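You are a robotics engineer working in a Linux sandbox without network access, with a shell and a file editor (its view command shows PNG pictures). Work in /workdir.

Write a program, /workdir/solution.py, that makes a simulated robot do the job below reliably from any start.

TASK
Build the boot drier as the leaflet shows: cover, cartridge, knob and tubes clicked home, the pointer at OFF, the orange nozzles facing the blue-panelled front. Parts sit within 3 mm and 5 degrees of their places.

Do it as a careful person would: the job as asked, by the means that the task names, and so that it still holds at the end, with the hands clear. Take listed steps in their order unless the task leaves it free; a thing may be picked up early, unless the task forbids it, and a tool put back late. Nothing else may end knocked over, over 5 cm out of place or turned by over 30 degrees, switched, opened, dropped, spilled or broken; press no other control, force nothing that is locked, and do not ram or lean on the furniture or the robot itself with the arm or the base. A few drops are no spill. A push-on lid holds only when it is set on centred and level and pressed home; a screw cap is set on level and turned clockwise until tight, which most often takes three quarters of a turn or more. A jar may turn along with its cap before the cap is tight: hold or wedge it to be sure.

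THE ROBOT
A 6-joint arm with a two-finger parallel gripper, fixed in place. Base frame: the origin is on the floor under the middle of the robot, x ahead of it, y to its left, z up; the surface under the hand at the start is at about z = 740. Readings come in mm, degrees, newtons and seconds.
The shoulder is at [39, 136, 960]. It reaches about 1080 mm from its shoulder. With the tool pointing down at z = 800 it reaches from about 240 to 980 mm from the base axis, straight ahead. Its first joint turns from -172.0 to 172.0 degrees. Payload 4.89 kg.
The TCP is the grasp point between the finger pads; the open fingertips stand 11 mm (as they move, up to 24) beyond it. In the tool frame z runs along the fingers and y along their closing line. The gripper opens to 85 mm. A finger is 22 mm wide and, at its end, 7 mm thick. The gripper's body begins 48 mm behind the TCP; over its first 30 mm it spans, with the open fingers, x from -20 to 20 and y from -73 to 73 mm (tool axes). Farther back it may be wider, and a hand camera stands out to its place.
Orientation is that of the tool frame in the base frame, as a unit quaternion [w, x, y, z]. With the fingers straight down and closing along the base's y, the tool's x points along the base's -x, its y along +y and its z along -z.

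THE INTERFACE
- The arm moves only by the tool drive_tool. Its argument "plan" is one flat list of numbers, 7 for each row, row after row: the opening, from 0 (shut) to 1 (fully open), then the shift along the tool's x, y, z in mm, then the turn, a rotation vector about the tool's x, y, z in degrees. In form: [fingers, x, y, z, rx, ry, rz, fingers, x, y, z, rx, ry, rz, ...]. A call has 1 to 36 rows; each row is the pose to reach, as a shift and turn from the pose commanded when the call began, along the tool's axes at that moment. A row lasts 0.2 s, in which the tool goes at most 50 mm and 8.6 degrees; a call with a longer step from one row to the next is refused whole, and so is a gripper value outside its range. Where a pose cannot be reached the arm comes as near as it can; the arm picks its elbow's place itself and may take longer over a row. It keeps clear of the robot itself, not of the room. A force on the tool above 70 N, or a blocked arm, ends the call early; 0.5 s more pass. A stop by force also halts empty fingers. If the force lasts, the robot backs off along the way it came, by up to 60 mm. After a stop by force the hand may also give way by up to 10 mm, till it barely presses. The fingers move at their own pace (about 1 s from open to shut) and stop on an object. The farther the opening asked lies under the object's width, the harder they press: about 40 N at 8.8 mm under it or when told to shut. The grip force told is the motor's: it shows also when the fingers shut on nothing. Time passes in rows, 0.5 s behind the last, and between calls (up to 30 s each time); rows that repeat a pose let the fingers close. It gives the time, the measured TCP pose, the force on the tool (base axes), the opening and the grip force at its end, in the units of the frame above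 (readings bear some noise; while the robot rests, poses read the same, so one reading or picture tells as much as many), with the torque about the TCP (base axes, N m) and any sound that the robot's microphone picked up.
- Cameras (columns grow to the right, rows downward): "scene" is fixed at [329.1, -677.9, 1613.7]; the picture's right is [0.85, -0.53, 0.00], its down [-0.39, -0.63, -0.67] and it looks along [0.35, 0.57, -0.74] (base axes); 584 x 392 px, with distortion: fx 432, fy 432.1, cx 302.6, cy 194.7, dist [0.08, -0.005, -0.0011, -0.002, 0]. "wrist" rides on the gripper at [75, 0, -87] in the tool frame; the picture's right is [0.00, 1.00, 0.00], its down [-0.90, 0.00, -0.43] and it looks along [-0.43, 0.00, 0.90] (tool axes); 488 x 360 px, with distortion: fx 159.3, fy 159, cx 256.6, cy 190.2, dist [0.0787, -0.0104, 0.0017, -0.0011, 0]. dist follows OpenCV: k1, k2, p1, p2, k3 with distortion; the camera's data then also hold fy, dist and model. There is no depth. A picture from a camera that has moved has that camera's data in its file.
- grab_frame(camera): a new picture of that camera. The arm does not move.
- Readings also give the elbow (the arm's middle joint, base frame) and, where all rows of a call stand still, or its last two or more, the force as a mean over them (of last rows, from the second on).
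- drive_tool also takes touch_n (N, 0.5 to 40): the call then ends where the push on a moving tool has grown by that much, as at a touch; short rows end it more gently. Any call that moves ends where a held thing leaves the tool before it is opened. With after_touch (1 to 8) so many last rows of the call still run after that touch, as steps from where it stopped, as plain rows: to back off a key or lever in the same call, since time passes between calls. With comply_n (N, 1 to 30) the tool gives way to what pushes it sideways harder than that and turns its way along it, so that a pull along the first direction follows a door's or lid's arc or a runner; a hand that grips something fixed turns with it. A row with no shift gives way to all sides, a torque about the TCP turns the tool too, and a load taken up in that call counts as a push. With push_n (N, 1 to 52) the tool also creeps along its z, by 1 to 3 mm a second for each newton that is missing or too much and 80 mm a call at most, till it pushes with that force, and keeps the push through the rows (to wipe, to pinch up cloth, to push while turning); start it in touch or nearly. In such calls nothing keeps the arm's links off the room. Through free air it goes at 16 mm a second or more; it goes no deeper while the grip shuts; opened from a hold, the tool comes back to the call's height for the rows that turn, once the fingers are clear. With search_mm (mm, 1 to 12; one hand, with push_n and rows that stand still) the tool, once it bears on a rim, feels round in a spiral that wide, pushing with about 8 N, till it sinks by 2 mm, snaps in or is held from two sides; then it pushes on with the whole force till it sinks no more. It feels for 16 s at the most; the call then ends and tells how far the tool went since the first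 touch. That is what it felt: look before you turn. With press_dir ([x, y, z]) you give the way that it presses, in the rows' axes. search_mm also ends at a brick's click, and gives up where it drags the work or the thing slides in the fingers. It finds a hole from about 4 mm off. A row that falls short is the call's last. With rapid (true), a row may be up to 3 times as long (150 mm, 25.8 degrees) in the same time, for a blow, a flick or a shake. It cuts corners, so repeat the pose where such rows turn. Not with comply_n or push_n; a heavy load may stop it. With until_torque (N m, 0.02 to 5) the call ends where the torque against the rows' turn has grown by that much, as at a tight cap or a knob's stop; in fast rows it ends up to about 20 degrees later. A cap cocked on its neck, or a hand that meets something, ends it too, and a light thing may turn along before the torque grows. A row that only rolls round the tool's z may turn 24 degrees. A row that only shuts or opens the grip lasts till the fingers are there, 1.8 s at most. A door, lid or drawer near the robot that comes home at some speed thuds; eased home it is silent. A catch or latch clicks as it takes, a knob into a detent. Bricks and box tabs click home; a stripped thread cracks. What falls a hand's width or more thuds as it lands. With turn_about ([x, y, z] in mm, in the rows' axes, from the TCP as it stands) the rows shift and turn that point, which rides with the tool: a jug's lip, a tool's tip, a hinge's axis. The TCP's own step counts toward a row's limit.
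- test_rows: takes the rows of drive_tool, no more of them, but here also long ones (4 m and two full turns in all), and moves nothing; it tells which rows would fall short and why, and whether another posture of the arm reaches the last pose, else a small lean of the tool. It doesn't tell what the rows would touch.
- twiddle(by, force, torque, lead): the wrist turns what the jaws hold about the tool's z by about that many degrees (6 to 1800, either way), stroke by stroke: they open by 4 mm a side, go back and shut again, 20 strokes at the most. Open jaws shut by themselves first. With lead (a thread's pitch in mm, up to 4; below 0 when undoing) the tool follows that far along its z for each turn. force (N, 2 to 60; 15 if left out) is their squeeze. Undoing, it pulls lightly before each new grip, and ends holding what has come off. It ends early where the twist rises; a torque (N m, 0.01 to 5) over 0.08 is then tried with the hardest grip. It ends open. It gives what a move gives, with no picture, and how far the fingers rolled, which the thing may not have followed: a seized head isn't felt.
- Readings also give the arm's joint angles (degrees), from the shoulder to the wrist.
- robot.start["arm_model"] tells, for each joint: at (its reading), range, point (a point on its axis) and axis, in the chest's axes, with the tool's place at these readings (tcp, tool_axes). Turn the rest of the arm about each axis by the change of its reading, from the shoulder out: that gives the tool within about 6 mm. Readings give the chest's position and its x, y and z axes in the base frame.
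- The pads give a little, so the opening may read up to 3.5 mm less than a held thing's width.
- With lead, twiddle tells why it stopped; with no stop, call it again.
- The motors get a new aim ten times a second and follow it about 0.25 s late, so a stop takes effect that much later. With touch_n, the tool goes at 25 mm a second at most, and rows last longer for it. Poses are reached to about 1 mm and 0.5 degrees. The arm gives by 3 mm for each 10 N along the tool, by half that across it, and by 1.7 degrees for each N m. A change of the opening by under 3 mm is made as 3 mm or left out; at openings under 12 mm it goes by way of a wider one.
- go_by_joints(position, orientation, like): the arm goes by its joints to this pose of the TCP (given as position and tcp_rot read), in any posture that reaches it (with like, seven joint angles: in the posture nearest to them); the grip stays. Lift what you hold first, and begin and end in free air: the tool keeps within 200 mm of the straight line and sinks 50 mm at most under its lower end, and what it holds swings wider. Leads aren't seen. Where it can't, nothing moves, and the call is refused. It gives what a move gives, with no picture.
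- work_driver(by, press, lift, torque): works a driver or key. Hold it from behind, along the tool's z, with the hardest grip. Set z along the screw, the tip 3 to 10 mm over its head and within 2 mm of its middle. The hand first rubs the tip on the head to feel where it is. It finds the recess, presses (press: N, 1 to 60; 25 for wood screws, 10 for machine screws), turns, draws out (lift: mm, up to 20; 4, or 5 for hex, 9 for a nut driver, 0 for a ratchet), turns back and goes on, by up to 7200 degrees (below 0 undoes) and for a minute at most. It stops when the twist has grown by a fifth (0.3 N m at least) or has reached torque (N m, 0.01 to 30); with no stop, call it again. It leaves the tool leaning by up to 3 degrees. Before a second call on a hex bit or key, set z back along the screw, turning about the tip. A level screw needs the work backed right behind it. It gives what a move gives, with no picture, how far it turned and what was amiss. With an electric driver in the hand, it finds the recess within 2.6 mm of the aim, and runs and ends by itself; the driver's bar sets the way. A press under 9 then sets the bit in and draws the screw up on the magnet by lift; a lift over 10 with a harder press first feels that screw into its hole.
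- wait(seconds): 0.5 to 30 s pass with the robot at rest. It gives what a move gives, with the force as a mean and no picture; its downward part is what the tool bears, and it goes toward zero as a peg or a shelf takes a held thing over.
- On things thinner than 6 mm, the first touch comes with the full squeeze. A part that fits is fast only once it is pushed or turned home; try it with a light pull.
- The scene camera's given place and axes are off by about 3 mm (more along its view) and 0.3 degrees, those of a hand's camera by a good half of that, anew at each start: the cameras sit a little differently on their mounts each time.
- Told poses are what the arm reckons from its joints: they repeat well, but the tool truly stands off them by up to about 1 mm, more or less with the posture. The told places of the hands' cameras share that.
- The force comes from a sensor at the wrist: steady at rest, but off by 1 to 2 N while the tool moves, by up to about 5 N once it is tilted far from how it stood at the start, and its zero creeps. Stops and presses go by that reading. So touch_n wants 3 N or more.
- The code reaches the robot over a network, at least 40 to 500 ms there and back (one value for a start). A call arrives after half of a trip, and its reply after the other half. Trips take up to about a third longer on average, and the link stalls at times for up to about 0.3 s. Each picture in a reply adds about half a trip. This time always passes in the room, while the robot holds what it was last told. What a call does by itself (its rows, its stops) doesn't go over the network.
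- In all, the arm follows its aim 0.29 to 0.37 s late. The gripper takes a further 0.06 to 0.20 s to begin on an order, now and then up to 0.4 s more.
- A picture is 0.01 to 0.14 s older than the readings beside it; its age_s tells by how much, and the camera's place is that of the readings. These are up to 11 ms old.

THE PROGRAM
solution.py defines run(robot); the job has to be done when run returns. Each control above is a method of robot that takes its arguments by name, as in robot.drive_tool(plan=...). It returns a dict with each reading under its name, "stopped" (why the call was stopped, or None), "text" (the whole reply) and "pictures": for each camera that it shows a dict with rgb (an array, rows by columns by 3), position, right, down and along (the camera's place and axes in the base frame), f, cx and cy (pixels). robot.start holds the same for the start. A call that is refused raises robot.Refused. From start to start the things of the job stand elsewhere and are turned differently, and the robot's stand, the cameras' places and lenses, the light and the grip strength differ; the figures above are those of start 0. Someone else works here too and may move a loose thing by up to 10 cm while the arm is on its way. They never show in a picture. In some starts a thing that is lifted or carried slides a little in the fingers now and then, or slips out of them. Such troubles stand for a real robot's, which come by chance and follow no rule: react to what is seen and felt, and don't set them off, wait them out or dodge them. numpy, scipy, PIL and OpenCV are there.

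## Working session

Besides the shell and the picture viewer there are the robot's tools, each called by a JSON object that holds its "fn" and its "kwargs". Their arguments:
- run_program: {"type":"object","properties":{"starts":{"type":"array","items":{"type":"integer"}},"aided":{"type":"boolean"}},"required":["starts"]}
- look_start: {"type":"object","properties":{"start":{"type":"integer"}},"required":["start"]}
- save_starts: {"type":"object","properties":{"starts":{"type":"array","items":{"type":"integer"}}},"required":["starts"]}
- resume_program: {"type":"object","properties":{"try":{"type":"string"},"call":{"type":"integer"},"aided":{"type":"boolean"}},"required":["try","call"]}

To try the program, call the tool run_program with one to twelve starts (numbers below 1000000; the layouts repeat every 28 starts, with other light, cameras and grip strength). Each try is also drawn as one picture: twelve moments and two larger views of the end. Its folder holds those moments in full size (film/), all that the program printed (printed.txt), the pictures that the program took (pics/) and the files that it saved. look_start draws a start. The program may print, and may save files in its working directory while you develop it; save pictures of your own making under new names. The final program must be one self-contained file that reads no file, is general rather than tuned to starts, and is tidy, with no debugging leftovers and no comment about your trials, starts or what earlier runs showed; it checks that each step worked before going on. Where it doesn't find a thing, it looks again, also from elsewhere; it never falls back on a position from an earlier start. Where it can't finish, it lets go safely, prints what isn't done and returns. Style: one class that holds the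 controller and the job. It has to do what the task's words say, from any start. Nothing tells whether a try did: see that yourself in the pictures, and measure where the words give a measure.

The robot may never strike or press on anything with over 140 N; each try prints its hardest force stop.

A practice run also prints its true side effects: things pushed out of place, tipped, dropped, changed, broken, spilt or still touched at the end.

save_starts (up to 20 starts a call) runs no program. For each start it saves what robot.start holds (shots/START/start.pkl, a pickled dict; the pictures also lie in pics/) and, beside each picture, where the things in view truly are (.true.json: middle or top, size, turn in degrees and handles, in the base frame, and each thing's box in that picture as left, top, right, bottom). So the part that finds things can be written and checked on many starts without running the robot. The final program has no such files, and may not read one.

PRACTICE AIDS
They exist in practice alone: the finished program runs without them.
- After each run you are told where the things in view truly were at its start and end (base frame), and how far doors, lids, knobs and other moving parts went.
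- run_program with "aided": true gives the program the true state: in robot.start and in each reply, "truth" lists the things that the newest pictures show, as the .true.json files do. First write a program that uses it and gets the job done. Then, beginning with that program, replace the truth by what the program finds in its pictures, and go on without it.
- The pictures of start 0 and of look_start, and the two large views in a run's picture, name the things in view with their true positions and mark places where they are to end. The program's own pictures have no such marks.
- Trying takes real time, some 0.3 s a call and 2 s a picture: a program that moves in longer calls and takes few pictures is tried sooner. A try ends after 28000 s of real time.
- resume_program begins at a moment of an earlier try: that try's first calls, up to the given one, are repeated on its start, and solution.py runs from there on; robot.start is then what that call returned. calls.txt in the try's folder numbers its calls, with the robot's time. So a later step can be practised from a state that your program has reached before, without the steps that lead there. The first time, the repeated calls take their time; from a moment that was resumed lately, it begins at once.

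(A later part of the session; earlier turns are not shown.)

```bash
cd /workdir; sed -n 301,600p src/2_vision.py; cat src/3_arm.py
```

```text
    if not ripples:
        return pose
    ripple, face = max(ripples, key=lambda r: r[0])
    return face if ripple > 0.004 else face @ FILTER.flip


def fit_part(views, kind, pose, pivot, slack, **options):
    if kind.name == "knob":
        pose = point_knob(views, fit(views, kind.features[:1], pose, pivot, slack, **options).pose)
        options["reaches"] = (3, 2, 1.5)
    seen = fit(views, kind.features, pose, pivot, slack, **options)
    if kind.name == "filter" and abs(seen.pose[2, 2]) > 0.9:  # the empty tray has the same outline, but is dark
        seen.score *= ramp(colour_share(views, "dark", carry(seen.pose, kind.core)), 0.5, 0.2)
    return seen


def levelled(kind, pose):
    """The nearest pose in which the part could rest on a level floor."""
    spins = [turn(Z * a) for a in ALL_ROUND] if kind is KNOB else kind.symmetries
    up = max((pose[:3, :3] @ (rest @ spin)[2, :3] for rest in kind.rests for spin in spins), key=lambda u: u[2])
    axis = np.cross(up, Z)
    middle = carry(pose, kind.middle)
    return shift(middle) @ turn(axis / (np.linalg.norm(axis) + 1e-9) * angle_between(up, Z)) @ shift(-middle) @ pose


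def foot(kind, pose):
    return carry(pose, kind.points)[:, 2].min()


def worth(kind, seen, table):
    """How much speaks for a fit: its edges, above all those of its marks, and that it is not sunk into the table."""
    return seen.score + 0.4 * seen.marks - 0.03 * max(table - 2 - foot(kind, seen.pose), 0)


def refit_part(views, kind, pose, floors, blockers, freedom=4.0):
    """The best fit near a pose: resting on one of the floors or, where that clearly fits better, tilted or end for end."""
    fits = []
    for doubt, flip in ((0.0, np.eye(4)), (0.03, kind.flip)):
        tilted = fit_part(views, kind, pose @ flip, kind.middle, (freedom,) * 3 + (2 * freedom,) * 3, blockers=blockers)
        fits.append((tilted, doubt + 0.07))
        level = levelled(kind, pose @ flip)
        for floor in floors:
            if abs(floor - foot(kind, level)) < 12:
                fits.append((fit_part(views, kind, shift(0, 0, floor - foot(kind, level)) @ level, kind.middle,
                                      (freedom, freedom, 0.1, 0.05, 0.05, 2 * freedom), blockers=blockers), doubt))
    for seen, doubt in fits:
        seen.worth = worth(kind, seen, floors[0]) - doubt
    return max((seen for seen, _ in fits), key=lambda seen: seen.worth)


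def filter_outlines(views, floors, centre):
    """Poses near a centre in which the filter's upper face is rimmed by edges in the pictures."""
    rim = np.vstack([np.linspace(a, (-a[1], a[0], 1), 9) for a in ((1, 1, 1), (-1, 1, 1), (-1, -1, 1), (1, -1, 1))])
    floor = floors[2] if centre[2] > floors[2] else floors[:2].mean()
    found = []
    for rest in FILTER.rests[1:]:
        half = np.abs(rest[:3, :3] @ FILTER.solids[0].half)
        poses = [shift(0, 0, floor + half[2]) @ turn(Z * yaw) for yaw in range(0, 180, 5)]
        template = [("edge", rim * half, 1.0), ("edge", rim * (half + (6, 6, 0)), -0.5)]
        found += [pose @ rest @ shift(-FILTER.middle) for _, pose in search(views, template, poses, centre, 50, 2.0, 3)]
    return found


def tumbled_fit(views, kind, pose, floors, blockers):
    """The best fit of a part whose middle is about that of a pose, however it may be turned."""
    starts = [pose] + (filter_outlines(views, floors, carry(pose, kind.middle)) if kind is FILTER else [])
    slack, fits = (8, 8, 8, 16, 16, 16), []
    for k, twist in enumerate(Rotation.random(60 + 10 * len(starts)).as_rotvec(degrees=True)):
        guess = shift(carry(starts[k % len(starts)], kind.middle)) @ turn(twist) @ shift(-kind.middle)
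        rough = fit(views, kind.features[:1], guess, kind.middle, slack, reaches=(16, 16, 12, 10, 8, 6), blockers=blockers)
        fits.append(fit_part(views, kind, rough.pose, kind.middle, slack, reaches=(6, 4, 3, 2), blockers=blockers))
    starts += [seen.pose for seen in sorted(fits, key=lambda seen: -worth(kind, seen, floors[0]))[:6]]
    return max((refit_part(views, kind, start, floors, blockers) for start in starts),
               key=lambda seen: seen.worth - np.mean(distance_to(blockers, carry(seen.pose, kind.core)) < 0))


def resting(kind, rest, yaw, floor):
    """The pose of a part that rests on a floor with its middle over the origin."""
    pose = turn(Z * yaw) @ rest @ shift(-kind.middle)
    return shift(0, 0, floor - foot(kind, pose)) @ pose


def rest_yaws(kind, rest):
    upright = abs(rest[2, 2]) > 0.99
    if upright and (len(kind.symmetries) > 2 or kind is KNOB):
        return [0]
    return range(0, 180 if len(kind.symmetries) == 2 else 360, 12)


def part_template(kind, rest):
    """Where a resting part shows its colour and where not; only its upper face tells a white part from the table."""
    core, shell = kind.core - kind.middle, kind.shell - kind.middle
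    if kind.colour == "white":
        up = rest[2, :3]
        top = ((kind.points - kind.middle) @ up).max()
        core, shell = (points + np.outer(top - points @ up, up) for points in (core, shell))
        shell = shell[distance_to(kind.solids, shell + kind.middle) > 6]
    return [(kind.colour, core, 1.0), (kind.colour, shell, -0.7)]


def resting_poses(views, kind, rests, floor, centre, radius, count):
    """Where a part that rests on a floor in one of these ways would match the colours, each with its score."""
    found = []
    for rest in rests:
        poses = [resting(kind, rest, yaw, floor) @ shift(kind.middle) for yaw in rest_yaws(kind, rest)]
        found += [(score * (1.0 if rest is kind.rests[0] else 0.92), pose @ shift(-kind.middle))
                  for score, pose in search(views, part_template(kind, rest), poses, centre, radius, 4.0, count)]
    return found


def tumbled_poses(views, kind, table, centre, radius, blockers, count):
    """Where a part at any tilt would fill a blob of its colour, each with its score."""
    step, rng = 4.0, np.random.default_rng(0)
    cells = 2 * int(radius / step) + 30
    corner = np.r_[centre[:2] - step * cells / 2, table + 2]
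    volume = np.stack([votes(views, kind.colour, corner[:2], step, cells, corner[2] + step * k).T for k in range(42)], 2)
    blobs = ndimage.uniform_filter(volume, 5) - 0.8 * ndimage.uniform_filter(volume, 15)
    peaks = np.argwhere((blobs == ndimage.maximum_filter(blobs, 11)) & (blobs > 0.1))
    peaks = corner + step * peaks[np.argsort(-blobs[tuple(peaks.T)])]
    points = np.vstack([kind.core, kind.shell]) - kind.middle
    weights = np.r_[np.full(len(kind.core), 1 / len(kind.core)), np.full(len(kind.shell), -0.7 / len(kind.shell))]
    found = []
    for peak in peaks[distance_to(blockers, peaks) > 8][:count]:
        turns = Rotation.random(2000, rng)
        places = peak - turns.apply(points[rng.integers(len(kind.core), size=len(turns))])
        for spread in (1.0, 0.6, 0.4, 0.25, 0.15, 0.0):
            world = places[:, None] + points @ turns.as_matrix().transpose(0, 2, 1)
            scores = ndimage.map_coordinates(volume, ((world - corner) / step).T, order=1).T @ weights
            best = np.repeat(np.argsort(-scores)[:20], 25)
            turns = Rotation.from_rotvec(rng.normal(0, 0.25 * spread, (len(best), 3))) * turns[best]
            places = places[best] + rng.normal(0, 7 * spread, (len(best), 3))
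        found.append((scores.max(), shift(places[0]) @ turn(turns[0].as_rotvec(degrees=True)) @ shift(-kind.middle)))
    return found


def fitted_parts(views, kind, guesses, floors, blockers):
    """The guesses fitted to the pictures, but for those that lie inside other things; the best first."""
    found = []
    for score, pose in guesses:
        if score > 0.15 and np.median(distance_to(blockers, carry(pose, kind.core))) > 0:
            seen = refit_part(views, kind, pose, floors, blockers, 8.0)
            seen.merit = seen.score * score
            if np.median(distance_to(blockers, carry(seen.pose, kind.core))) > 0:
                found.append(seen)
    return sorted(found, key=lambda f: -f.merit)


def changed_places(views, earlier, unit):
    """Places on the table or the unit's deck where the views differ from earlier ones, each with by how much."""
    table, step, cells = unit[2, 3], 5.0, 280
    for view, first in zip(views, earlier):
        h = level_to_picture(first, (0, 0), 1, table) @ inverse(level_to_picture(view, (0, 0), 1, table))
        old = cv2.warpPerspective(first.raw, h, view.free.shape[::-1], flags=cv2.INTER_LINEAR | cv2.WARP_INVERSE_MAP)
        change = np.log((cv2.GaussianBlur(view.raw, (0, 0), 1.5) + 25) / (cv2.GaussianBlur(old, (0, 0), 1.5) + 25))
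        change = np.abs(change - np.median(change[view.free > 0], axis=0)).max(2)
        view.maps["changed"] = ramp(cv2.morphologyEx(cv2.medianBlur(change, 5), cv2.MORPH_OPEN, np.ones((7, 7))), 0.01, 0.05)
    corner = unit[:2, 3] - step * cells / 2
    grid = np.dstack([*np.meshgrid(*(corner + step * np.arange(cells)[:, None]).T), np.full((cells, cells), table + 11)])
    on_deck = distance_to(placed(UNIT_SOLIDS[:1], unit), grid) < 0
    grid[on_deck, 2] += DECK
    low, high = (votes(views, "changed", corner, step, cells, table + z) for z in (11, 11 + DECK))
    share = cv2.GaussianBlur(np.where(on_deck, high, low), (0, 0), 4)
    peaks = (share == ndimage.maximum_filter(share, 15)) & (share > 0.2)
    return list(zip(share[peaks], grid[peaks]))


def unit_template(done):
    """What the unit looks like once these steps are done."""
    deck = np.array([(x, y, DECK) for x in (-140, -70, 0, 70, 140) for y in (-84, 0, 84) if (x, y) != (0, 84)])
    template = [("pale", deck, 1.5)]
    template += [(s.kind.colour, carry(s.pose, s.kind.core[:10]), 0.4) for s in done if s.kind is not FILTER]
    taken = [tuple(s.pose[:2, 3]) for s in done]
    for place in (TRAY, *REAR_SOCKETS, *FRONT_SOCKETS):
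        if place not in taken:
            spots = oblong(44, 12, 72, *place) if place == TRAY else oblong(9, 9, 74, *place)
            template.append(("dark", spots, 0.4))
    return template


def seated_features(step, pose=np.eye(4)):
    """The edges that a part shows in its seat, carried to a pose."""
    sunk = pose[2, 3] + (step.depth + 3 if step.kind in (CARTRIDGE, LONG_TUBE, SHORT_TUBE) else -1)
    return [Record(**{**vars(f), "hulls": [carry(pose, hull) for hull in f.hulls], "sunk": sunk})
            for f in step.kind.features[:1 if step.kind is COVER else None]]


def unit_features(done, begun=()):
    """The unit's deck, its open sockets and the parts that are fixed on it, as features in its frame."""
    topmost = {tuple(s.pose[:2, 3]): s for s in (*done, *begun)}
    features = [DECK_EDGE] + [feature for place, feature in OPENINGS.items() if place not in topmost]
    for step in done:
        if step.kind is not FILTER and step is topmost[tuple(step.pose[:2, 3])]:
            features += seated_features(step, step.pose)[:1 if step.kind in (KNOB, NOZZLE) else None]
        elif step.kind in (LONG_TUBE, SHORT_TUBE):
            features += seated_features(step, step.pose)[:1]
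    return features


def find_unit(views, done, table, centre, radius, blockers=()):
    poses = [shift(0, 0, table) @ turn(Z * yaw) for yaw in range(0, 360, 5)]
    fits = [fit(views, unit_features(done), pose, Z * DECK, (9, 9, 0.01, 0.01, 0.01, 5), reaches=(8, 6, 4, 3, 2),
                blockers=blockers) for _, pose in search(views, unit_template(done), poses, centre, radius, 5.0, 3)]
    return max(fits, key=lambda f: f.score)


def surface_points(views, table):
    """Points on whatever stands on the table, found where neighbouring views match in pattern."""
    def blur(image):
        return cv2.blur(image, (7, 7))

    greys = [np.log(picture_map(v, "rgb")).mean(2).astype(np.float32) for v in views]
    eyes = np.array([v.pose[:3, 3] for v in views])
    rows, columns = greys[0].shape
    levels = table + np.arange(-18, 300, 6)
    clouds = []
    for view, grey, eye in zip(views, greys, eyes):
        mean = blur(grey)
        contrast = np.sqrt(np.maximum(blur(grey * grey) - mean ** 2, 1e-6))
        partners = np.argsort(np.linalg.norm(eyes - eye, axis=1))[1:5]
        best, height = np.zeros((2, rows, columns), np.float32)
        for z in levels:
            to_level = inverse(level_to_picture(view, (0, 0), 1, z))
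            first, second = np.zeros((2, rows, columns), np.float32)
            for k in partners:
                h = level_to_picture(views[k], (0, 0), 1, z) @ to_level
                other, free = (cv2.warpPerspective(image, h, (columns, rows), flags=cv2.INTER_LINEAR | cv2.WARP_INVERSE_MAP)
                               for image in (greys[k], views[k].free))
                level = blur(other)
                match = free * (blur(grey * other) - mean * level) / (
                    contrast * np.sqrt(np.maximum(blur(other * other) - level ** 2, 1e-4)))
                first, second = np.maximum(first, match), np.maximum(second, np.minimum(first, match))
            height[second > best] = z
            best = np.maximum(best, second)
        v, u = np.nonzero((best > 0.8) & (contrast > 0.04) & (view.free > 0) & (height > table + 16))
        rays = np.c_[u, v, np.ones(len(u))] @ (view.pose[:3, :3] @ inverse(view.lens)).T
        clouds.append(eye + rays * ((height[v, u] - eye[2]) / np.minimum(rays[:, 2], -0.05))[:, None])
    trees = [cKDTree(cloud) for cloud in clouds]
    points = np.vstack(clouds)
    points = points[np.unique(np.round(points / 6), axis=0, return_index=True)[1]]
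    seen = sum(tree.query(points, 3, distance_upper_bound=7)[0][:, 2] < 7 for tree in trees)
    return points[seen >= 3]


def find_leaflet(points, table):
    """The slab of a leaflet (420 x 297, leaning back by 30 degrees) that runs through most of the points."""
    best = np.zeros((0, 3))
    for yaw in range(0, 360, 2):
        frame = shift(0, 0, table) @ turn(Z * yaw) @ turn(Y * 30)
        local = carry(inverse(frame), points)
        counts, ends = np.histogram(local[:, 0], np.arange(-1500, 1500, 5))
        local = local[np.abs(local[:, 0] - ends[np.convolve(counts, [1, 1], "valid").argmax() + 1]) < 6]
        if len(local) > len(best):
            best, pose = local, frame
    if len(best) < 250:
        return []
    best = best[np.abs(best[:, 1] - np.median(best[:, 1])) < 300]
    left, right = np.percentile(best[:, 1], (0.5, 99.5))
    base = np.median(best[:, 0]) * np.tan(np.radians(30))
    return placed([block(30, max(840 - (right - left), 424), base, base + 305, np.median(best[:, 0]) + 13,
                         (left + right) / 2)], pose)


def find_wall(bare, table):
    """The wall behind the table, from places where the table is bare: their straightest border is its front edge."""
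    borders = []
    for yaw in range(-70, 71):
        counts, ends = np.histogram(bare @ turn(Z * yaw)[:2, 0], np.arange(0, 600, 2))
        rises = np.convolve(counts, np.repeat([1, -1], 10), "valid")
        borders.append((rises.max(), yaw, ends[rises.argmax() + 10]))
    _, yaw, front = max(borders)
    return placed([block(400, 4000, table - 100, table + 1500, front + TABLE_DEPTH + 200)], turn(Z * yaw))


# ---------------------------------------------------------------- the arm

SHOULDER = np.array([60.0, 0.0, 960.0])
UPPER_ARM, FOREARM, SIDESTEP, WRIST, HAND = 425.0, 392.0, 134.0, 100.0, 242.0
DOWN = turn(Y * 180)
ARM_RADII = [52] * 4 + [50, 54, 58, 62, 75] + [82] * 12


def joints_for(tools):
    """Rows of swing, shoulder, elbow and the hand's pitch, lean and roll, in radians."""
    tools = np.reshape(tools, (-1, 4, 4))
    x, y, z = (tools[:, :3, 3] - HAND * tools[:, :3, 2] - SHOULDER).T
    swing = np.arctan2(y, x) - np.arcsin(SIDESTEP / np.maximum(np.hypot(x, y), SIDESTEP))
    m = Rotation.from_rotvec(-swing[:, None] * Z).as_matrix() @ tools[:, :3, :3] @ DOWN[:3, :3]
    pitch, roll = np.arctan2(m[:, 0, 2], m[:, 2, 2]), np.arctan2(m[:, 1, 0], m[:, 1, 1])
    lean = -np.arcsin(np.clip(m[:, 1, 2], -1, 1))
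    out, up = x * np.cos(swing) + y * np.sin(swing) - WRIST * np.cos(pitch), z + WRIST * np.sin(pitch)
    elbow = np.arccos(np.clip((out ** 2 + up ** 2 - UPPER_ARM ** 2 - FOREARM ** 2) / (2 * UPPER_ARM * FOREARM), -1, 1))
    shoulder = np.arctan2(out, up) - np.arctan2(FOREARM * np.sin(elbow), UPPER_ARM + FOREARM * np.cos(elbow))
    return np.c_[swing, shoulder, elbow, pitch, lean, roll]


def joint_margin(joints):
    """How far (degrees) the joints are from the ends of their ranges, and the upper arm from the robot's body."""
    degrees = np.degrees(joints)
    margin = np.minimum(degrees - (-109, -60, 12, -75, -65, -173), (109, 108, 158, 60, 65, 173) - degrees).min(1)
    return np.minimum(margin, np.maximum(30 - degrees[:, 0], degrees[:, 1] + 10))


def arm_points(joints):
    """The middle of the wrist, then the centres of balls that fill its first link, forearm, elbow and upper arm."""
    swing, shoulder, elbow, pitch = joints[:, :4].T
    ahead = np.c_[np.cos(swing), np.sin(swing), 0 * swing]
    left = np.cross(Z, ahead)

    def link(angle):
        return np.sin(angle)[:, None] * ahead + np.cos(angle)[:, None] * Z

    upper_arm, forearm, wrist = link(shoulder), link(shoulder + elbow), link(pitch + np.pi / 2)
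    bend = SHOULDER + UPPER_ARM * upper_arm
    end = bend + FOREARM * forearm
    points = [end + SIDESTEP * left + WRIST * wrist, end + SIDESTEP * left - 15 * wrist, end + 65 * left, end - 5 * left]
    points += [end - back * forearm for back in (70, 150, 230, 310, FOREARM)]
    points += [bend + out * left - back * upper_arm for out in (70, 125, 180) for back in (0, 55, 110, 165)]
    return np.stack(points, axis=1)


def tools_at(joints):
    tools = np.tile(np.eye(4), (len(joints), 1, 1))
    tools[:, :3, :3] = (Rotation.from_rotvec(joints[:, :1] * Z)
                        * Rotation.from_euler("YXZ", joints[:, 3:])).as_matrix() @ DOWN[:3, :3]
    tools[:, :3, 3] = arm_points(joints)[:, 0] + HAND * tools[:, :3, 2]
    return tools


def straight(start, goal, step):
    """Poses along the straight line from one pose to another, at most step apart."""
    way, twist = goal[:3, 3] - start[:3, 3], rotation_of(inverse(start) @ goal)
    count = int(max(np.linalg.norm(way) / step, np.linalg.norm(twist) / min(step, 6))) + 1
    return np.array([shift(way * k / count) @ start @ turn(twist * k / count) for k in range(1, count + 1)])


def swinging(start, goal):
    """Poses from one pose to another as the joints turn evenly."""
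    first, last = joints_for([start, goal])
    probe = tools_at(np.linspace(first, last, 21))
    steps = inverse(probe[:-1]) @ probe[1:]
    count = int(20 * max(np.linalg.norm(steps[:, :3, 3], axis=1).max() / 40,
                         np.linalg.norm(rotation_of(steps), axis=1).max() / 7)) + 1
    return tools_at(np.linspace(first, last, count + 1)[1:])


def raised(pose, level, way):
    """The pose drawn back along a way up to a level, and moved in or out as far as the arm's range demands."""
    pose = shift(way * (level - pose[2, 3]) / max(way[2], 0.5)) @ pose
    inward = (SHOULDER - pose[:3, 3]) * (1, 1, 0)
    choices = np.array([shift(inward * share / 100) @ pose for share in sorted(range(-50, 50), key=abs)])
    return choices[np.argmax(joint_margin(joints_for(choices)) > 1)]


def hand_down(position, yaw, lean=0.0):
    return shift(position) @ turn(Z * yaw) @ DOWN @ turn(Y * lean)
```

```bash
cd /workdir; sed -n 1,400p src/4_job.py
```

```text
# ---------------------------------------------------------------- the job

GUARD = 10.0          # N: the touch that ends a move towards things
HOVER = 22.0          # height of a carried part over its place while both are looked at
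HOPELESS = 70.0       # effort beyond which a pose is not tried
SURE = 0.4            # least score of a fit that is believed
ATTEMPTS = 16


def loose_part(kind, pose, views, fallen=False):
    """A part that is still to be fitted; one that may have fallen is vague until it has been seen from close by."""
    return Record(kind=kind, pose=pose, views=views, fallen=fallen, vague=fallen)


class BootDrier:
    """Moves the arm, keeps track of the things on the table and puts the drier together.

    A RuntimeError stands for a setback: the step is then taken up again from a new look.
    """

    def __init__(self, robot):
        self.robot = robot
        self.setbacks = (RuntimeError, robot.Refused)
        self.clicked = False
        self.take(robot.start)
        self.opening = OPEN
        self.white = np.ones(3)
        self.mount = np.eye(4)
        self.table = 740.0
        self.unit = None
        self.bearing, self.first_views, self.first_places = 0.0, [], []
        self.done, self.todo = [], list(STEPS)
        self.attempt = 0
        self.loose = []
        self.held = None
        self.seated = None
        self.presses = 0
        self.last_seen = None
        self.fixtures = []
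        self.ghosts = []
        self.decoys = []
        self.mishaps = []
        self.wary = False
        self.clutter = cKDTree([SHOULDER])
        self.boards = cKDTree([SHOULDER[:2]])
        self.spots = np.zeros((0, 3))

    # ------------------------------------------------------------ moving

    def take(self, reply):
        self.tool = shift(reply["position"])
        self.tool[:3, :3] = Rotation.from_quat(np.roll(reply["tcp_rot"], -1)).as_matrix()
        self.width, self.force = reply["width"], np.array(reply["wrist_force"], float)
        self.clicked |= any(sound in str(reply.get("heard")) for sound in ("snap", "click"))
        return reply

    def drive(self, poses, **stops):
        """Sends the tool through the poses; tells why it was stopped on the way, if it was."""
        poses = np.array([*poses, poses[-1]])
        while len(poses):
            rows = inverse(self.tool) @ poses[:16]
            plan = np.c_[np.full(len(rows), self.opening / OPEN), rows[:, :3, 3], rotation_of(rows)]
            reply = self.take(self.robot.drive_tool(plan=plan.ravel().tolist(), **stops))
            stopped = reply["stopped"] or next((key for key in reply if key.startswith("out of reach")), None)
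            emptied = bool(stopped) and "left the tool" in stopped
            if emptied:
                self.take(self.robot.wait(seconds=1.0))
            if self.held and self.width < self.held.width - 8:
                name, self.last_seen, self.held = self.held.kind.name, (self.tool @ self.held.in_hand)[:3, 3], None
                raise RuntimeError(f"the {name} slipped out of the fingers")
            if stopped and not emptied:
                return stopped
            poses = poses[np.linalg.norm(poses[:16, :3, 3] - self.tool[:3, 3], axis=1).argmin() if emptied else 16:]
        return None

    def follow(self, poses, guard=0.0):
        """A move that has to get through; after a bump the hand backs off, and feels its way until the step is done."""
        path = np.array([self.tool, *poses])
        guard = guard or 2 * GUARD * self.wary
        stopped = self.drive(poses, touch_n=guard) if guard else self.drive(poses)
        if stopped:
            self.wary = True
            self.mishaps.append(poses[-1])
            away = np.linalg.norm((path - self.tool)[:, :3, 3], axis=1)
            behind = max(np.flatnonzero(away[:away.argmin()] > 20), default=0)
            self.drive(straight(self.tool, path[behind], 5), touch_n=2 * GUARD)
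            raise RuntimeError(f"a move was cut short ({stopped})")

    def go(self, goal, step, guard=0.0):
        self.follow(straight(self.tool, goal, step), guard)

    def set_fingers(self, opening):
        self.opening = min(opening, OPEN)
        self.drive([self.tool] * 2)

    def lower(self, distance):
        """Goes down slowly, at most this far, until something is touched."""
        self.drive(straight(self.tool, shift(0, 0, -distance) @ self.tool, 2.5), touch_n=6)

    def push(self, force, **options):
        """Presses straight down with a force, then takes the strain out of the arm."""
        before = self.force
        self.drive([self.tool] * 5, push_n=force, press_dir=(-self.tool[2, :3]).tolist(), **options)
        load = (self.force - before) @ self.tool[:3, :3]
        self.drive([self.tool @ shift(load * (0.19, 0.19, 0.39))])

    def travel(self, goal, opening=None):
        """Rises, swings over and sinks to the goal, by the lowest way that has room to spare."""
        if opening is not None:
            self.opening = min(opening, OPEN)
        width = self.held.width if self.held else max(self.opening, self.width)
        far = np.linalg.norm((goal - self.tool)[:2, 3]) > 90
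        tallest = max([0] + [step.pose[2, 3] + step.kind.height for step in self.done if not self.held])
        ways = []
        for rise in (0, 30, 60, 100, 140, 190, 250):
            level = max(self.tool[2, 3], goal[2, 3]) + rise
            for slant, (out, back) in enumerate(((Z, Z), (-self.tool[:3, 2], -goal[:3, 2]))):
                top, over = raised(self.tool, level, out), raised(goal, level, back)
                legs = [straight(self.tool, top, 30), swinging(top, over), straight(over, goal, 20)]
                cost = self.crowding(np.vstack([legs[0], legs[2]]), width, loaded=True).sum()
                cost += self.crowding(legs[1], width, loaded=True, spare=15.0, floor=max(160, tallest) * far).sum()
                ways.append((cost + 0.03 * rise + 0.2 * slant, top, over, legs))
        _, top, over, legs = min(ways, key=lambda way: way[0])
        guards = [2 * GUARD * (self.crowding(leg, width, loaded=True).max() > 15) for leg in legs]
        if len(legs[0]) > 1:
            self.go(top, 30, guards[0])
        self.follow(swinging(self.tool, over), guards[1])
        if np.linalg.norm((goal - self.tool)[:3, 3]) > 2:
            self.go(goal, 20, GUARD)

    # ------------------------------------------------------------ room to move

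    def floors(self):
        return self.table + np.array([0, BOARD, DECK])

    def part_solids(self, skip=None):
        things = [(step.kind, self.unit @ step.pose) for step in self.done]
        things += [(part.kind, part.pose) for part in self.loose if part is not skip]
        return [solid for kind, pose in things for solid in placed(kind.solids, pose)]

    def all_solids(self, skip=None):
        unit = placed(UNIT_SOLIDS, self.unit) if self.unit is not None else []
        return unit + self.fixtures + self.ghosts + self.part_solids(skip)

    def gaps(self, points, skip=None):
        """How far each point is from the nearest thing on the table."""
        low, high = points.reshape(-1, 3).min(0), points.reshape(-1, 3).max(0)
        near = [s for s in self.all_solids(skip)
                if np.linalg.norm(s.pose[:3, 3] - np.clip(s.pose[:3, 3], low, high)) < np.linalg.norm(s.half) + 150]
        gaps = np.minimum(distance_to(near, points), self.clutter.query(points, distance_upper_bound=150)[0])
        over = points[..., 2] - self.table - BOARD
        low = over < 60
        gaps[low] = np.minimum(gaps[low], np.maximum(over[low], self.boards.query(points[low, :2])[0] - 6))
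        return gaps

    def crowding(self, tools, opening, skip=None, loaded=False, spare=0.0, floor=0.0):
        """For each tool pose, a cost that soars as the hand, arm or load nears a thing or a joint its end."""
        joints = joints_for(tools)
        margin = joint_margin(joints)
        cost, ok = np.full(len(tools), 1e3), margin > 0
        if ok.any():
            balls = hand_balls(opening)
            if loaded and self.held:
                core = carry(self.held.in_hand, self.held.kind.core)
                balls = np.vstack([balls, np.c_[core, np.full(len(core), 6.0)]])
            centres = np.einsum("nij,bj->nbi", tools[ok, :3, :3], balls[:, :3]) + tools[ok, None, :3, 3]
            centres = np.concatenate([centres, arm_points(joints[ok])], axis=1)
            floors = self.table + np.r_[np.full(len(balls), floor), np.zeros(len(ARM_RADII))]
            gap = np.minimum(self.gaps(centres, skip), centres[..., 2] - floors)
            gap = np.maximum(gap - np.r_[balls[:, 3], ARM_RADII] - spare, -12)
            pads, rest = gap[:, :PAD_BALLS].min(1), gap[:, PAD_BALLS:].min(1)
            cost[ok] = np.minimum(30 * np.exp(-pads / 1.2) + 3 * np.exp(-pads / 6) + 50 * np.exp(-rest / 5)
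                                  + 8 * np.exp(-margin[ok] / 5), 500)
        return cost

    def effort(self, tools, width, skip=None, floor=0.0):
        """How awkward it is to come to each of these tool poses, hold there and leave again."""
        lean = np.degrees(np.arccos(np.clip(-tools[:, 2, 2], -1, 1)))
        cost = 0.1 * lean + (lean / 25) ** 2 + np.where(lean < 62, 0, 1e3)
        cost += 0.2 * np.abs(joints_for(tools)[:, 5] - joints_for(self.tool)[0, 5])
        for mishap in self.mishaps:
            near = np.linalg.norm((tools - mishap)[:, :2, 3], axis=1) < 100
            cost += 15 * (near & (np.linalg.norm(rotation_of(inverse(mishap) @ tools), axis=1) < 22))
        worst = np.zeros(len(tools))
        for play, up, back in ((PLAY, 0, 0), (0, 0, 0), (0, 45, 0), (PLAY, 0, 75), (PLAY, 0, 35), (0, 20, 0)):
            live = cost + worst < HOPELESS
            if live.any():
                poses = shift(0, 0, up) @ tools[live] @ shift(0, 0, -back)
                worst[live] = np.maximum(worst[live], self.crowding(poses, width + play, skip, floor=floor))
        return cost + worst

    def grip_efforts(self, part, pose):
        """The effort of each of a part's grips (rows) in each of its symmetries (columns) at a pose."""
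        kind = part.kind
        tools = pose @ kind.symmetries @ np.array([grip.pose for grip in kind.grips])[:, None]
        widths = np.array([grip.width for grip in kind.grips])
        efforts, floor = np.zeros(tools.shape[:2]), min(foot(kind, pose) - self.table, BOARD)
        for width in set(widths):
            chosen = tools[widths == width]
            efforts[widths == width] = self.effort(chosen.reshape(-1, 4, 4), width, part, floor).reshape(chosen.shape[:2])
        return efforts

    def stopovers(self, part, near):
        """Poses in which a part may be put down on bare table, as steps in the unit's frame; upright comes first.

        A part that is tilted in some other way may also be put down as it is, to settle there.
        """
        if not len(self.spots):
            return []
        places = self.spots[:, :2]
        room = np.minimum(self.spots[:, 2], self.gaps(np.c_[places, np.full(len(places), self.table + 30)], part))
        merit = (np.minimum(room, 130) - 0.12 * np.abs(np.hypot(*places.T) - 560)
                 - 0.04 * np.linalg.norm(places - near[:2], axis=1))
        for mishap in self.mishaps:
            merit -= 40 * (np.linalg.norm(places - mishap[:2, 3], axis=1) < 120)
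        spot = inverse(self.unit) @ shift(places[merit.argmax()], 0)
        rests = [rest for rest in part.kind.rests if rest[2, 2] > -0.5]
        if all(angle_between(rest[2, :3], part.pose[2, :3]) > 10 for rest in rests):
            rests.append(turn(rotation_of(part.pose)))
        return [Record(kind=part.kind, depth=0, slide=0, pose=spot @ resting(part.kind, rest, yaw, self.table))
                for rest in rests for yaw in rest_yaws(part.kind, rest)[::3]]

    def hemmed_in(self):
        """A loose part that the long tubes and nozzles would put out of easy reach, and a nearer place for it."""
        tall = [solid for step in STEPS if step.kind in (LONG_TUBE, NOZZLE)
                for solid in placed(step.kind.solids, self.unit @ step.pose)]
        for part in [part for part in self.loose if part.kind in (SHORT_TUBE, CAP) and len(self.spots)]:
            now, self.ghosts = self.grip_efforts(part, part.pose).min(), tall
            later, self.ghosts = self.grip_efforts(part, part.pose).min(), []
            if now < HOPELESS and later > max(now + 10, 25):
                return part, self.stopovers(part, part.pose[:3, 3])[0]
        return None

    def choose_grip(self, part, step):
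        """The easiest grip, if there is one, and where to take the part: to its place, or aside for a better grip."""
        kind = part.kind
        own = np.array([grip.cost + np.random.uniform(0, 3 * self.attempt) for grip in kind.grips])
        taking = self.grip_efforts(part, part.pose)
        placing = 1.5 * self.grip_efforts(part, self.unit @ step.pose @ shift(0, 0, step.slide + 1)).min(1)
        targets, costs = [step], [own + taking.min(1) + placing]
        stops = self.stopovers(part, part.pose[:3, 3]) if costs[0].min() > 45 else []
        if stops:
            there = np.array([own + self.grip_efforts(part, self.unit @ stop.pose).min(1) for stop in stops])
            onward = (there + placing).min(1)
            onward = np.minimum(onward, ((there[:, None] + there).min(2) + onward + 25).min(1))
            targets, costs = targets + stops, costs + list(taking.min(1) + there + onward[:, None] + 25)
        target, index = np.unravel_index(np.argmin(costs), np.shape(costs))
        if taking[index].min() > HOPELESS or np.min(costs) > 4 * HOPELESS:
            return None
        grip = kind.grips[index]
        return kind.symmetries[taking[index].argmin()] @ grip.pose, grip.width, targets[target]

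    # ------------------------------------------------------------ looking

    def look(self):
        picture = self.robot.grab_frame(camera="wrist")["pictures"]["wrist"]
        return make_view(picture, self.white, self.mount, self.tool, np.clip(self.width, 0, OPEN))

    def roomy(self, pose):
        """The pose, moved up or aside as far as it takes to leave the hand plenty of room."""
        aside = (0, -50, 50, -100, 100)
        offsets = [(x, y, z) for z in (0, 25, 50, 100, 150, 220, 320) for x in aside for y in aside]
        choices = np.array([raised(shift(x, y, 0) @ pose, pose[2, 3] + z, Z) for x, y, z in offsets])
        costs = self.crowding(choices, OPEN, loaded=True, spare=20.0) + np.linalg.norm(offsets, axis=1) / 25
        for mishap in self.mishaps:
            costs += 8 * (np.linalg.norm((choices - mishap)[:, :3, 3], axis=1) < 45)
        return choices[costs.argmin()]

    def look_from(self, poses):
        views = []
        for pose in poses:
            self.travel(self.roomy(pose), None if self.held else OPEN)
            views.append(self.look())
        return views

    def sweep(self, bearing):
        """Views of the whole working area round a bearing, from a near and a far arc."""
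        stations = [(480, 410, 0, a) for a in (33, 11, -11, -33)] + [(720, 380, -12, a) for a in (-33, -11, 11, 33)]
        return self.look_from([turn(Z * (bearing + a)) @ hand_down((radius, 0, self.table + height), 0, lean)
                               for radius, height, lean, a in stations])

    def look_round(self, centre, height=250, stations=((-50, -110, 20), (20, 0, 0), (-50, 110, -20))):
        """Views of a centre from stations (outwards, to the left, yaw) at a height over the table."""
        frame = shift(*centre[:2], self.table) @ turn(Z * heading(centre))
        return self.look_from([frame @ hand_down((x, y, height), yaw, -8) for x, y, yaw in stations])

    def calibrate(self, views, pose):
        """Fits the unit and the camera's place on the hand together, with the help of close views from three sides."""
        self.unit = pose
        above = shift(*pose[:2, 3], self.table + DECK) @ turn(Z * heading(pose[:3, 3]))
        close = self.look_from([above @ hand_down((0, 0, 0), yaw, lean) @ shift(-20, 0, -140)
                                for yaw, lean in ((60, -15), (-30, 0), (-120, 15))])
        return fit(views + close, unit_features([]), pose, Z * DECK, (5, 5, 3, 0.01, 0.01, 3),
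                   reaches=(6, 4, 3, 2, 1.5, 1.5), mount=np.eye(4))

    def survey(self):
        """Finds the unit, calibrates the hand's camera on it, and finds the parts and all that is in the way."""
        scene = self.robot.start["pictures"]["scene"]
        seen = find_unit([make_view(scene, neutral_colour([scene["rgb"]]))], [], self.table, (450, 0), 650)
        for elsewhere in (0, -45, 45, 0):
            self.bearing = heading(seen.pose[:3, 3]) if seen.score > SURE else elsewhere
            views = self.sweep(self.bearing)
            self.white = neutral_colour([view.raw for view in views])
            for view in views:
                view.white = self.white
            seen = find_unit(views, [], self.table, turn(Z * self.bearing)[:2, 0] * 600, 500)
            if seen.score > 0.7 * SURE:
                seen = self.calibrate(views, seen.pose)
                if seen.score > SURE and abs(heading(seen.pose[:3, 3]) - self.bearing) < 12:
                    break
        else:
            raise RuntimeError("the blower unit is not to be seen")
        self.unit, self.mount, self.table, self.first_views = seen.pose, seen.mount, seen.pose[2, 3], views
        self.take_stock(views, self.unit[:3, 3], 640, False)
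        self.first_places = [carry(part.pose, part.kind.middle) for part in self.loose]
        self.map_table(views)

    def missing(self, kind):
        return sum(step.kind is kind for step in self.todo) - sum(part.kind is kind for part in self.loose)

    def take_stock(self, views, centre, radius, fallen):
        """Looks for the parts that are still needed and not known; fallen ones may lie any way up, also on the unit."""
        for kind in (LONG_TUBE, SHORT_TUBE, NOZZLE, CAP, COVER, CARTRIDGE, KNOB, FILTER):
            if self.missing(kind) <= 0:
                continue
            blockers = placed(UNIT_SOLIDS, self.unit) + self.part_solids() + self.fixtures
            rests = kind.rests[:2 if kind is CARTRIDGE else 1]
            guesses = resting_poses(views, kind, rests, self.table + BOARD / 2, centre, radius, 7)
            if fallen:
                guesses += tumbled_poses(views, kind, self.table, centre, radius, blockers, 10)
            found = fitted_parts(views, kind, guesses, self.floors(), blockers)
            for seen in sorted(found, key=lambda f: -f.merit * 0.8 ** self.doubts(carry(f.pose, kind.middle))):
                core = carry(seen.pose, kind.core)
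                apart = min(np.median(distance_to(self.part_solids(), core)), np.median(self.clutter.query(core)[0]) - 10) > 3
                if self.missing(kind) > 0 and apart and seen.score > SURE and seen.merit > 0.27:
                    self.loose.append(loose_part(kind, seen.pose, views, fallen))

    def map_table(self, views):
        """Notes the leaflet, the boards with their pegs, other people's things, and where the table is bare."""
        points = surface_points(views, self.table)
        points = points[distance_to(self.all_solids(), points) > 22]
        points = points[cKDTree(points).query(points, 12)[0][:, -1] < 20]
        self.fixtures = find_leaflet(points[np.linalg.norm(points - self.unit[:3, 3], axis=1) < 620], self.table)
        points = points[distance_to(self.fixtures, points) > 15]
        self.fixtures += placed([drum(130, 0, 1050)], shift(SHOULDER[0], 0, 0))
        self.fixtures += [solid for part in self.loose if part.kind in (LONG_TUBE, SHORT_TUBE, NOZZLE)
                          for solid in placed([drum(14, 0, 16)], part.pose)]
        self.clutter = cKDTree(np.vstack([points, SHOULDER]))
        step, cells = 5.0, 280
        corner = self.unit[:2, 3] - step * cells / 2
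        wood = votes(views, "wood", corner, step, cells, self.table + BOARD) > 0.6
        wood = ndimage.binary_closing(ndimage.binary_opening(wood, iterations=2), iterations=8)
        self.boards = cKDTree(np.vstack([corner + step * np.argwhere(wood.T), SHOULDER[:2]]))
        bare = ndimage.binary_closing(votes(views, "pale", corner, step, cells, self.table) > 0.5) & ~wood
        self.fixtures += find_wall(corner + step * np.argwhere(bare.T), self.table)
        room = step * ndimage.distance_transform_edt(bare).T[::4, ::4]
        self.spots = np.c_[corner + 4 * step * np.argwhere(room > 50), room[room > 50]]

    def track_unit(self, view):
        """Corrects the unit's pose by a view of it; looks for it where it is not found there."""
        blockers = self.part_solids()
        if self.held:
            blockers += placed(self.held.kind.solids, self.tool @ self.held.in_hand)
        features = unit_features(self.done, self.todo[:bool(self.seated)])
        seen = fit([view], features, self.unit, Z * DECK, (2, 2, 0.4, 0.03, 0.03, 0.7), self.unit, blockers=blockers)
        if seen.score < SURE:
            self.go(shift(0, 0, 40) @ self.tool, 10, GUARD)
            self.find_unit_again(self.look_round(self.unit[:3, 3]))
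            raise RuntimeError("the blower unit was not where it had been")
        self.move_unit(seen.pose)

    def find_unit_again(self, views):
        seen = find_unit(views, self.done, self.table, self.unit[:3, 3], 170, self.part_solids())
        if seen.score > SURE:
            self.move_unit(seen.pose)

    def move_unit(self, pose):
        if self.seated:
            self.seated.pose = pose @ inverse(self.unit) @ self.seated.pose
        self.unit = pose

    def track_held(self, view):
        """Corrects how the part sits in the fingers; it may have slid or swung between the pads."""
        part = self.held
        pivot = inverse(part.in_hand)[:3, 3]

        def trial(doubt, sag=0, side=0, swing=0, play=0.25):
            pose = shift(0, 0, -sag) @ self.tool @ shift(side, 0, 0) @ turn(Y * swing) @ part.in_hand
            seen = fit_part([view], part.kind, pose, pivot, (1.8, 1, 1.2, 0.25, play, 1.5), axes=self.tool)
            return seen.score - doubt, seen

        trials = [trial(0), trial(0.02, side=3), trial(0.02, side=-3)] + [trial(0.07, sag) for sag in (4, 8, 12)]
        trials += [trial(0.16, sag, 0, swing, 3) for sag in (0, 6) for swing in (-14, -7, 0, 7, 14)]
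        seen = max(trials, key=lambda t: t[0])[1]
        if seen.score > 0.3:
            part.in_hand = inverse(self.tool) @ seen.pose

    def inspect(self, part, view):
```

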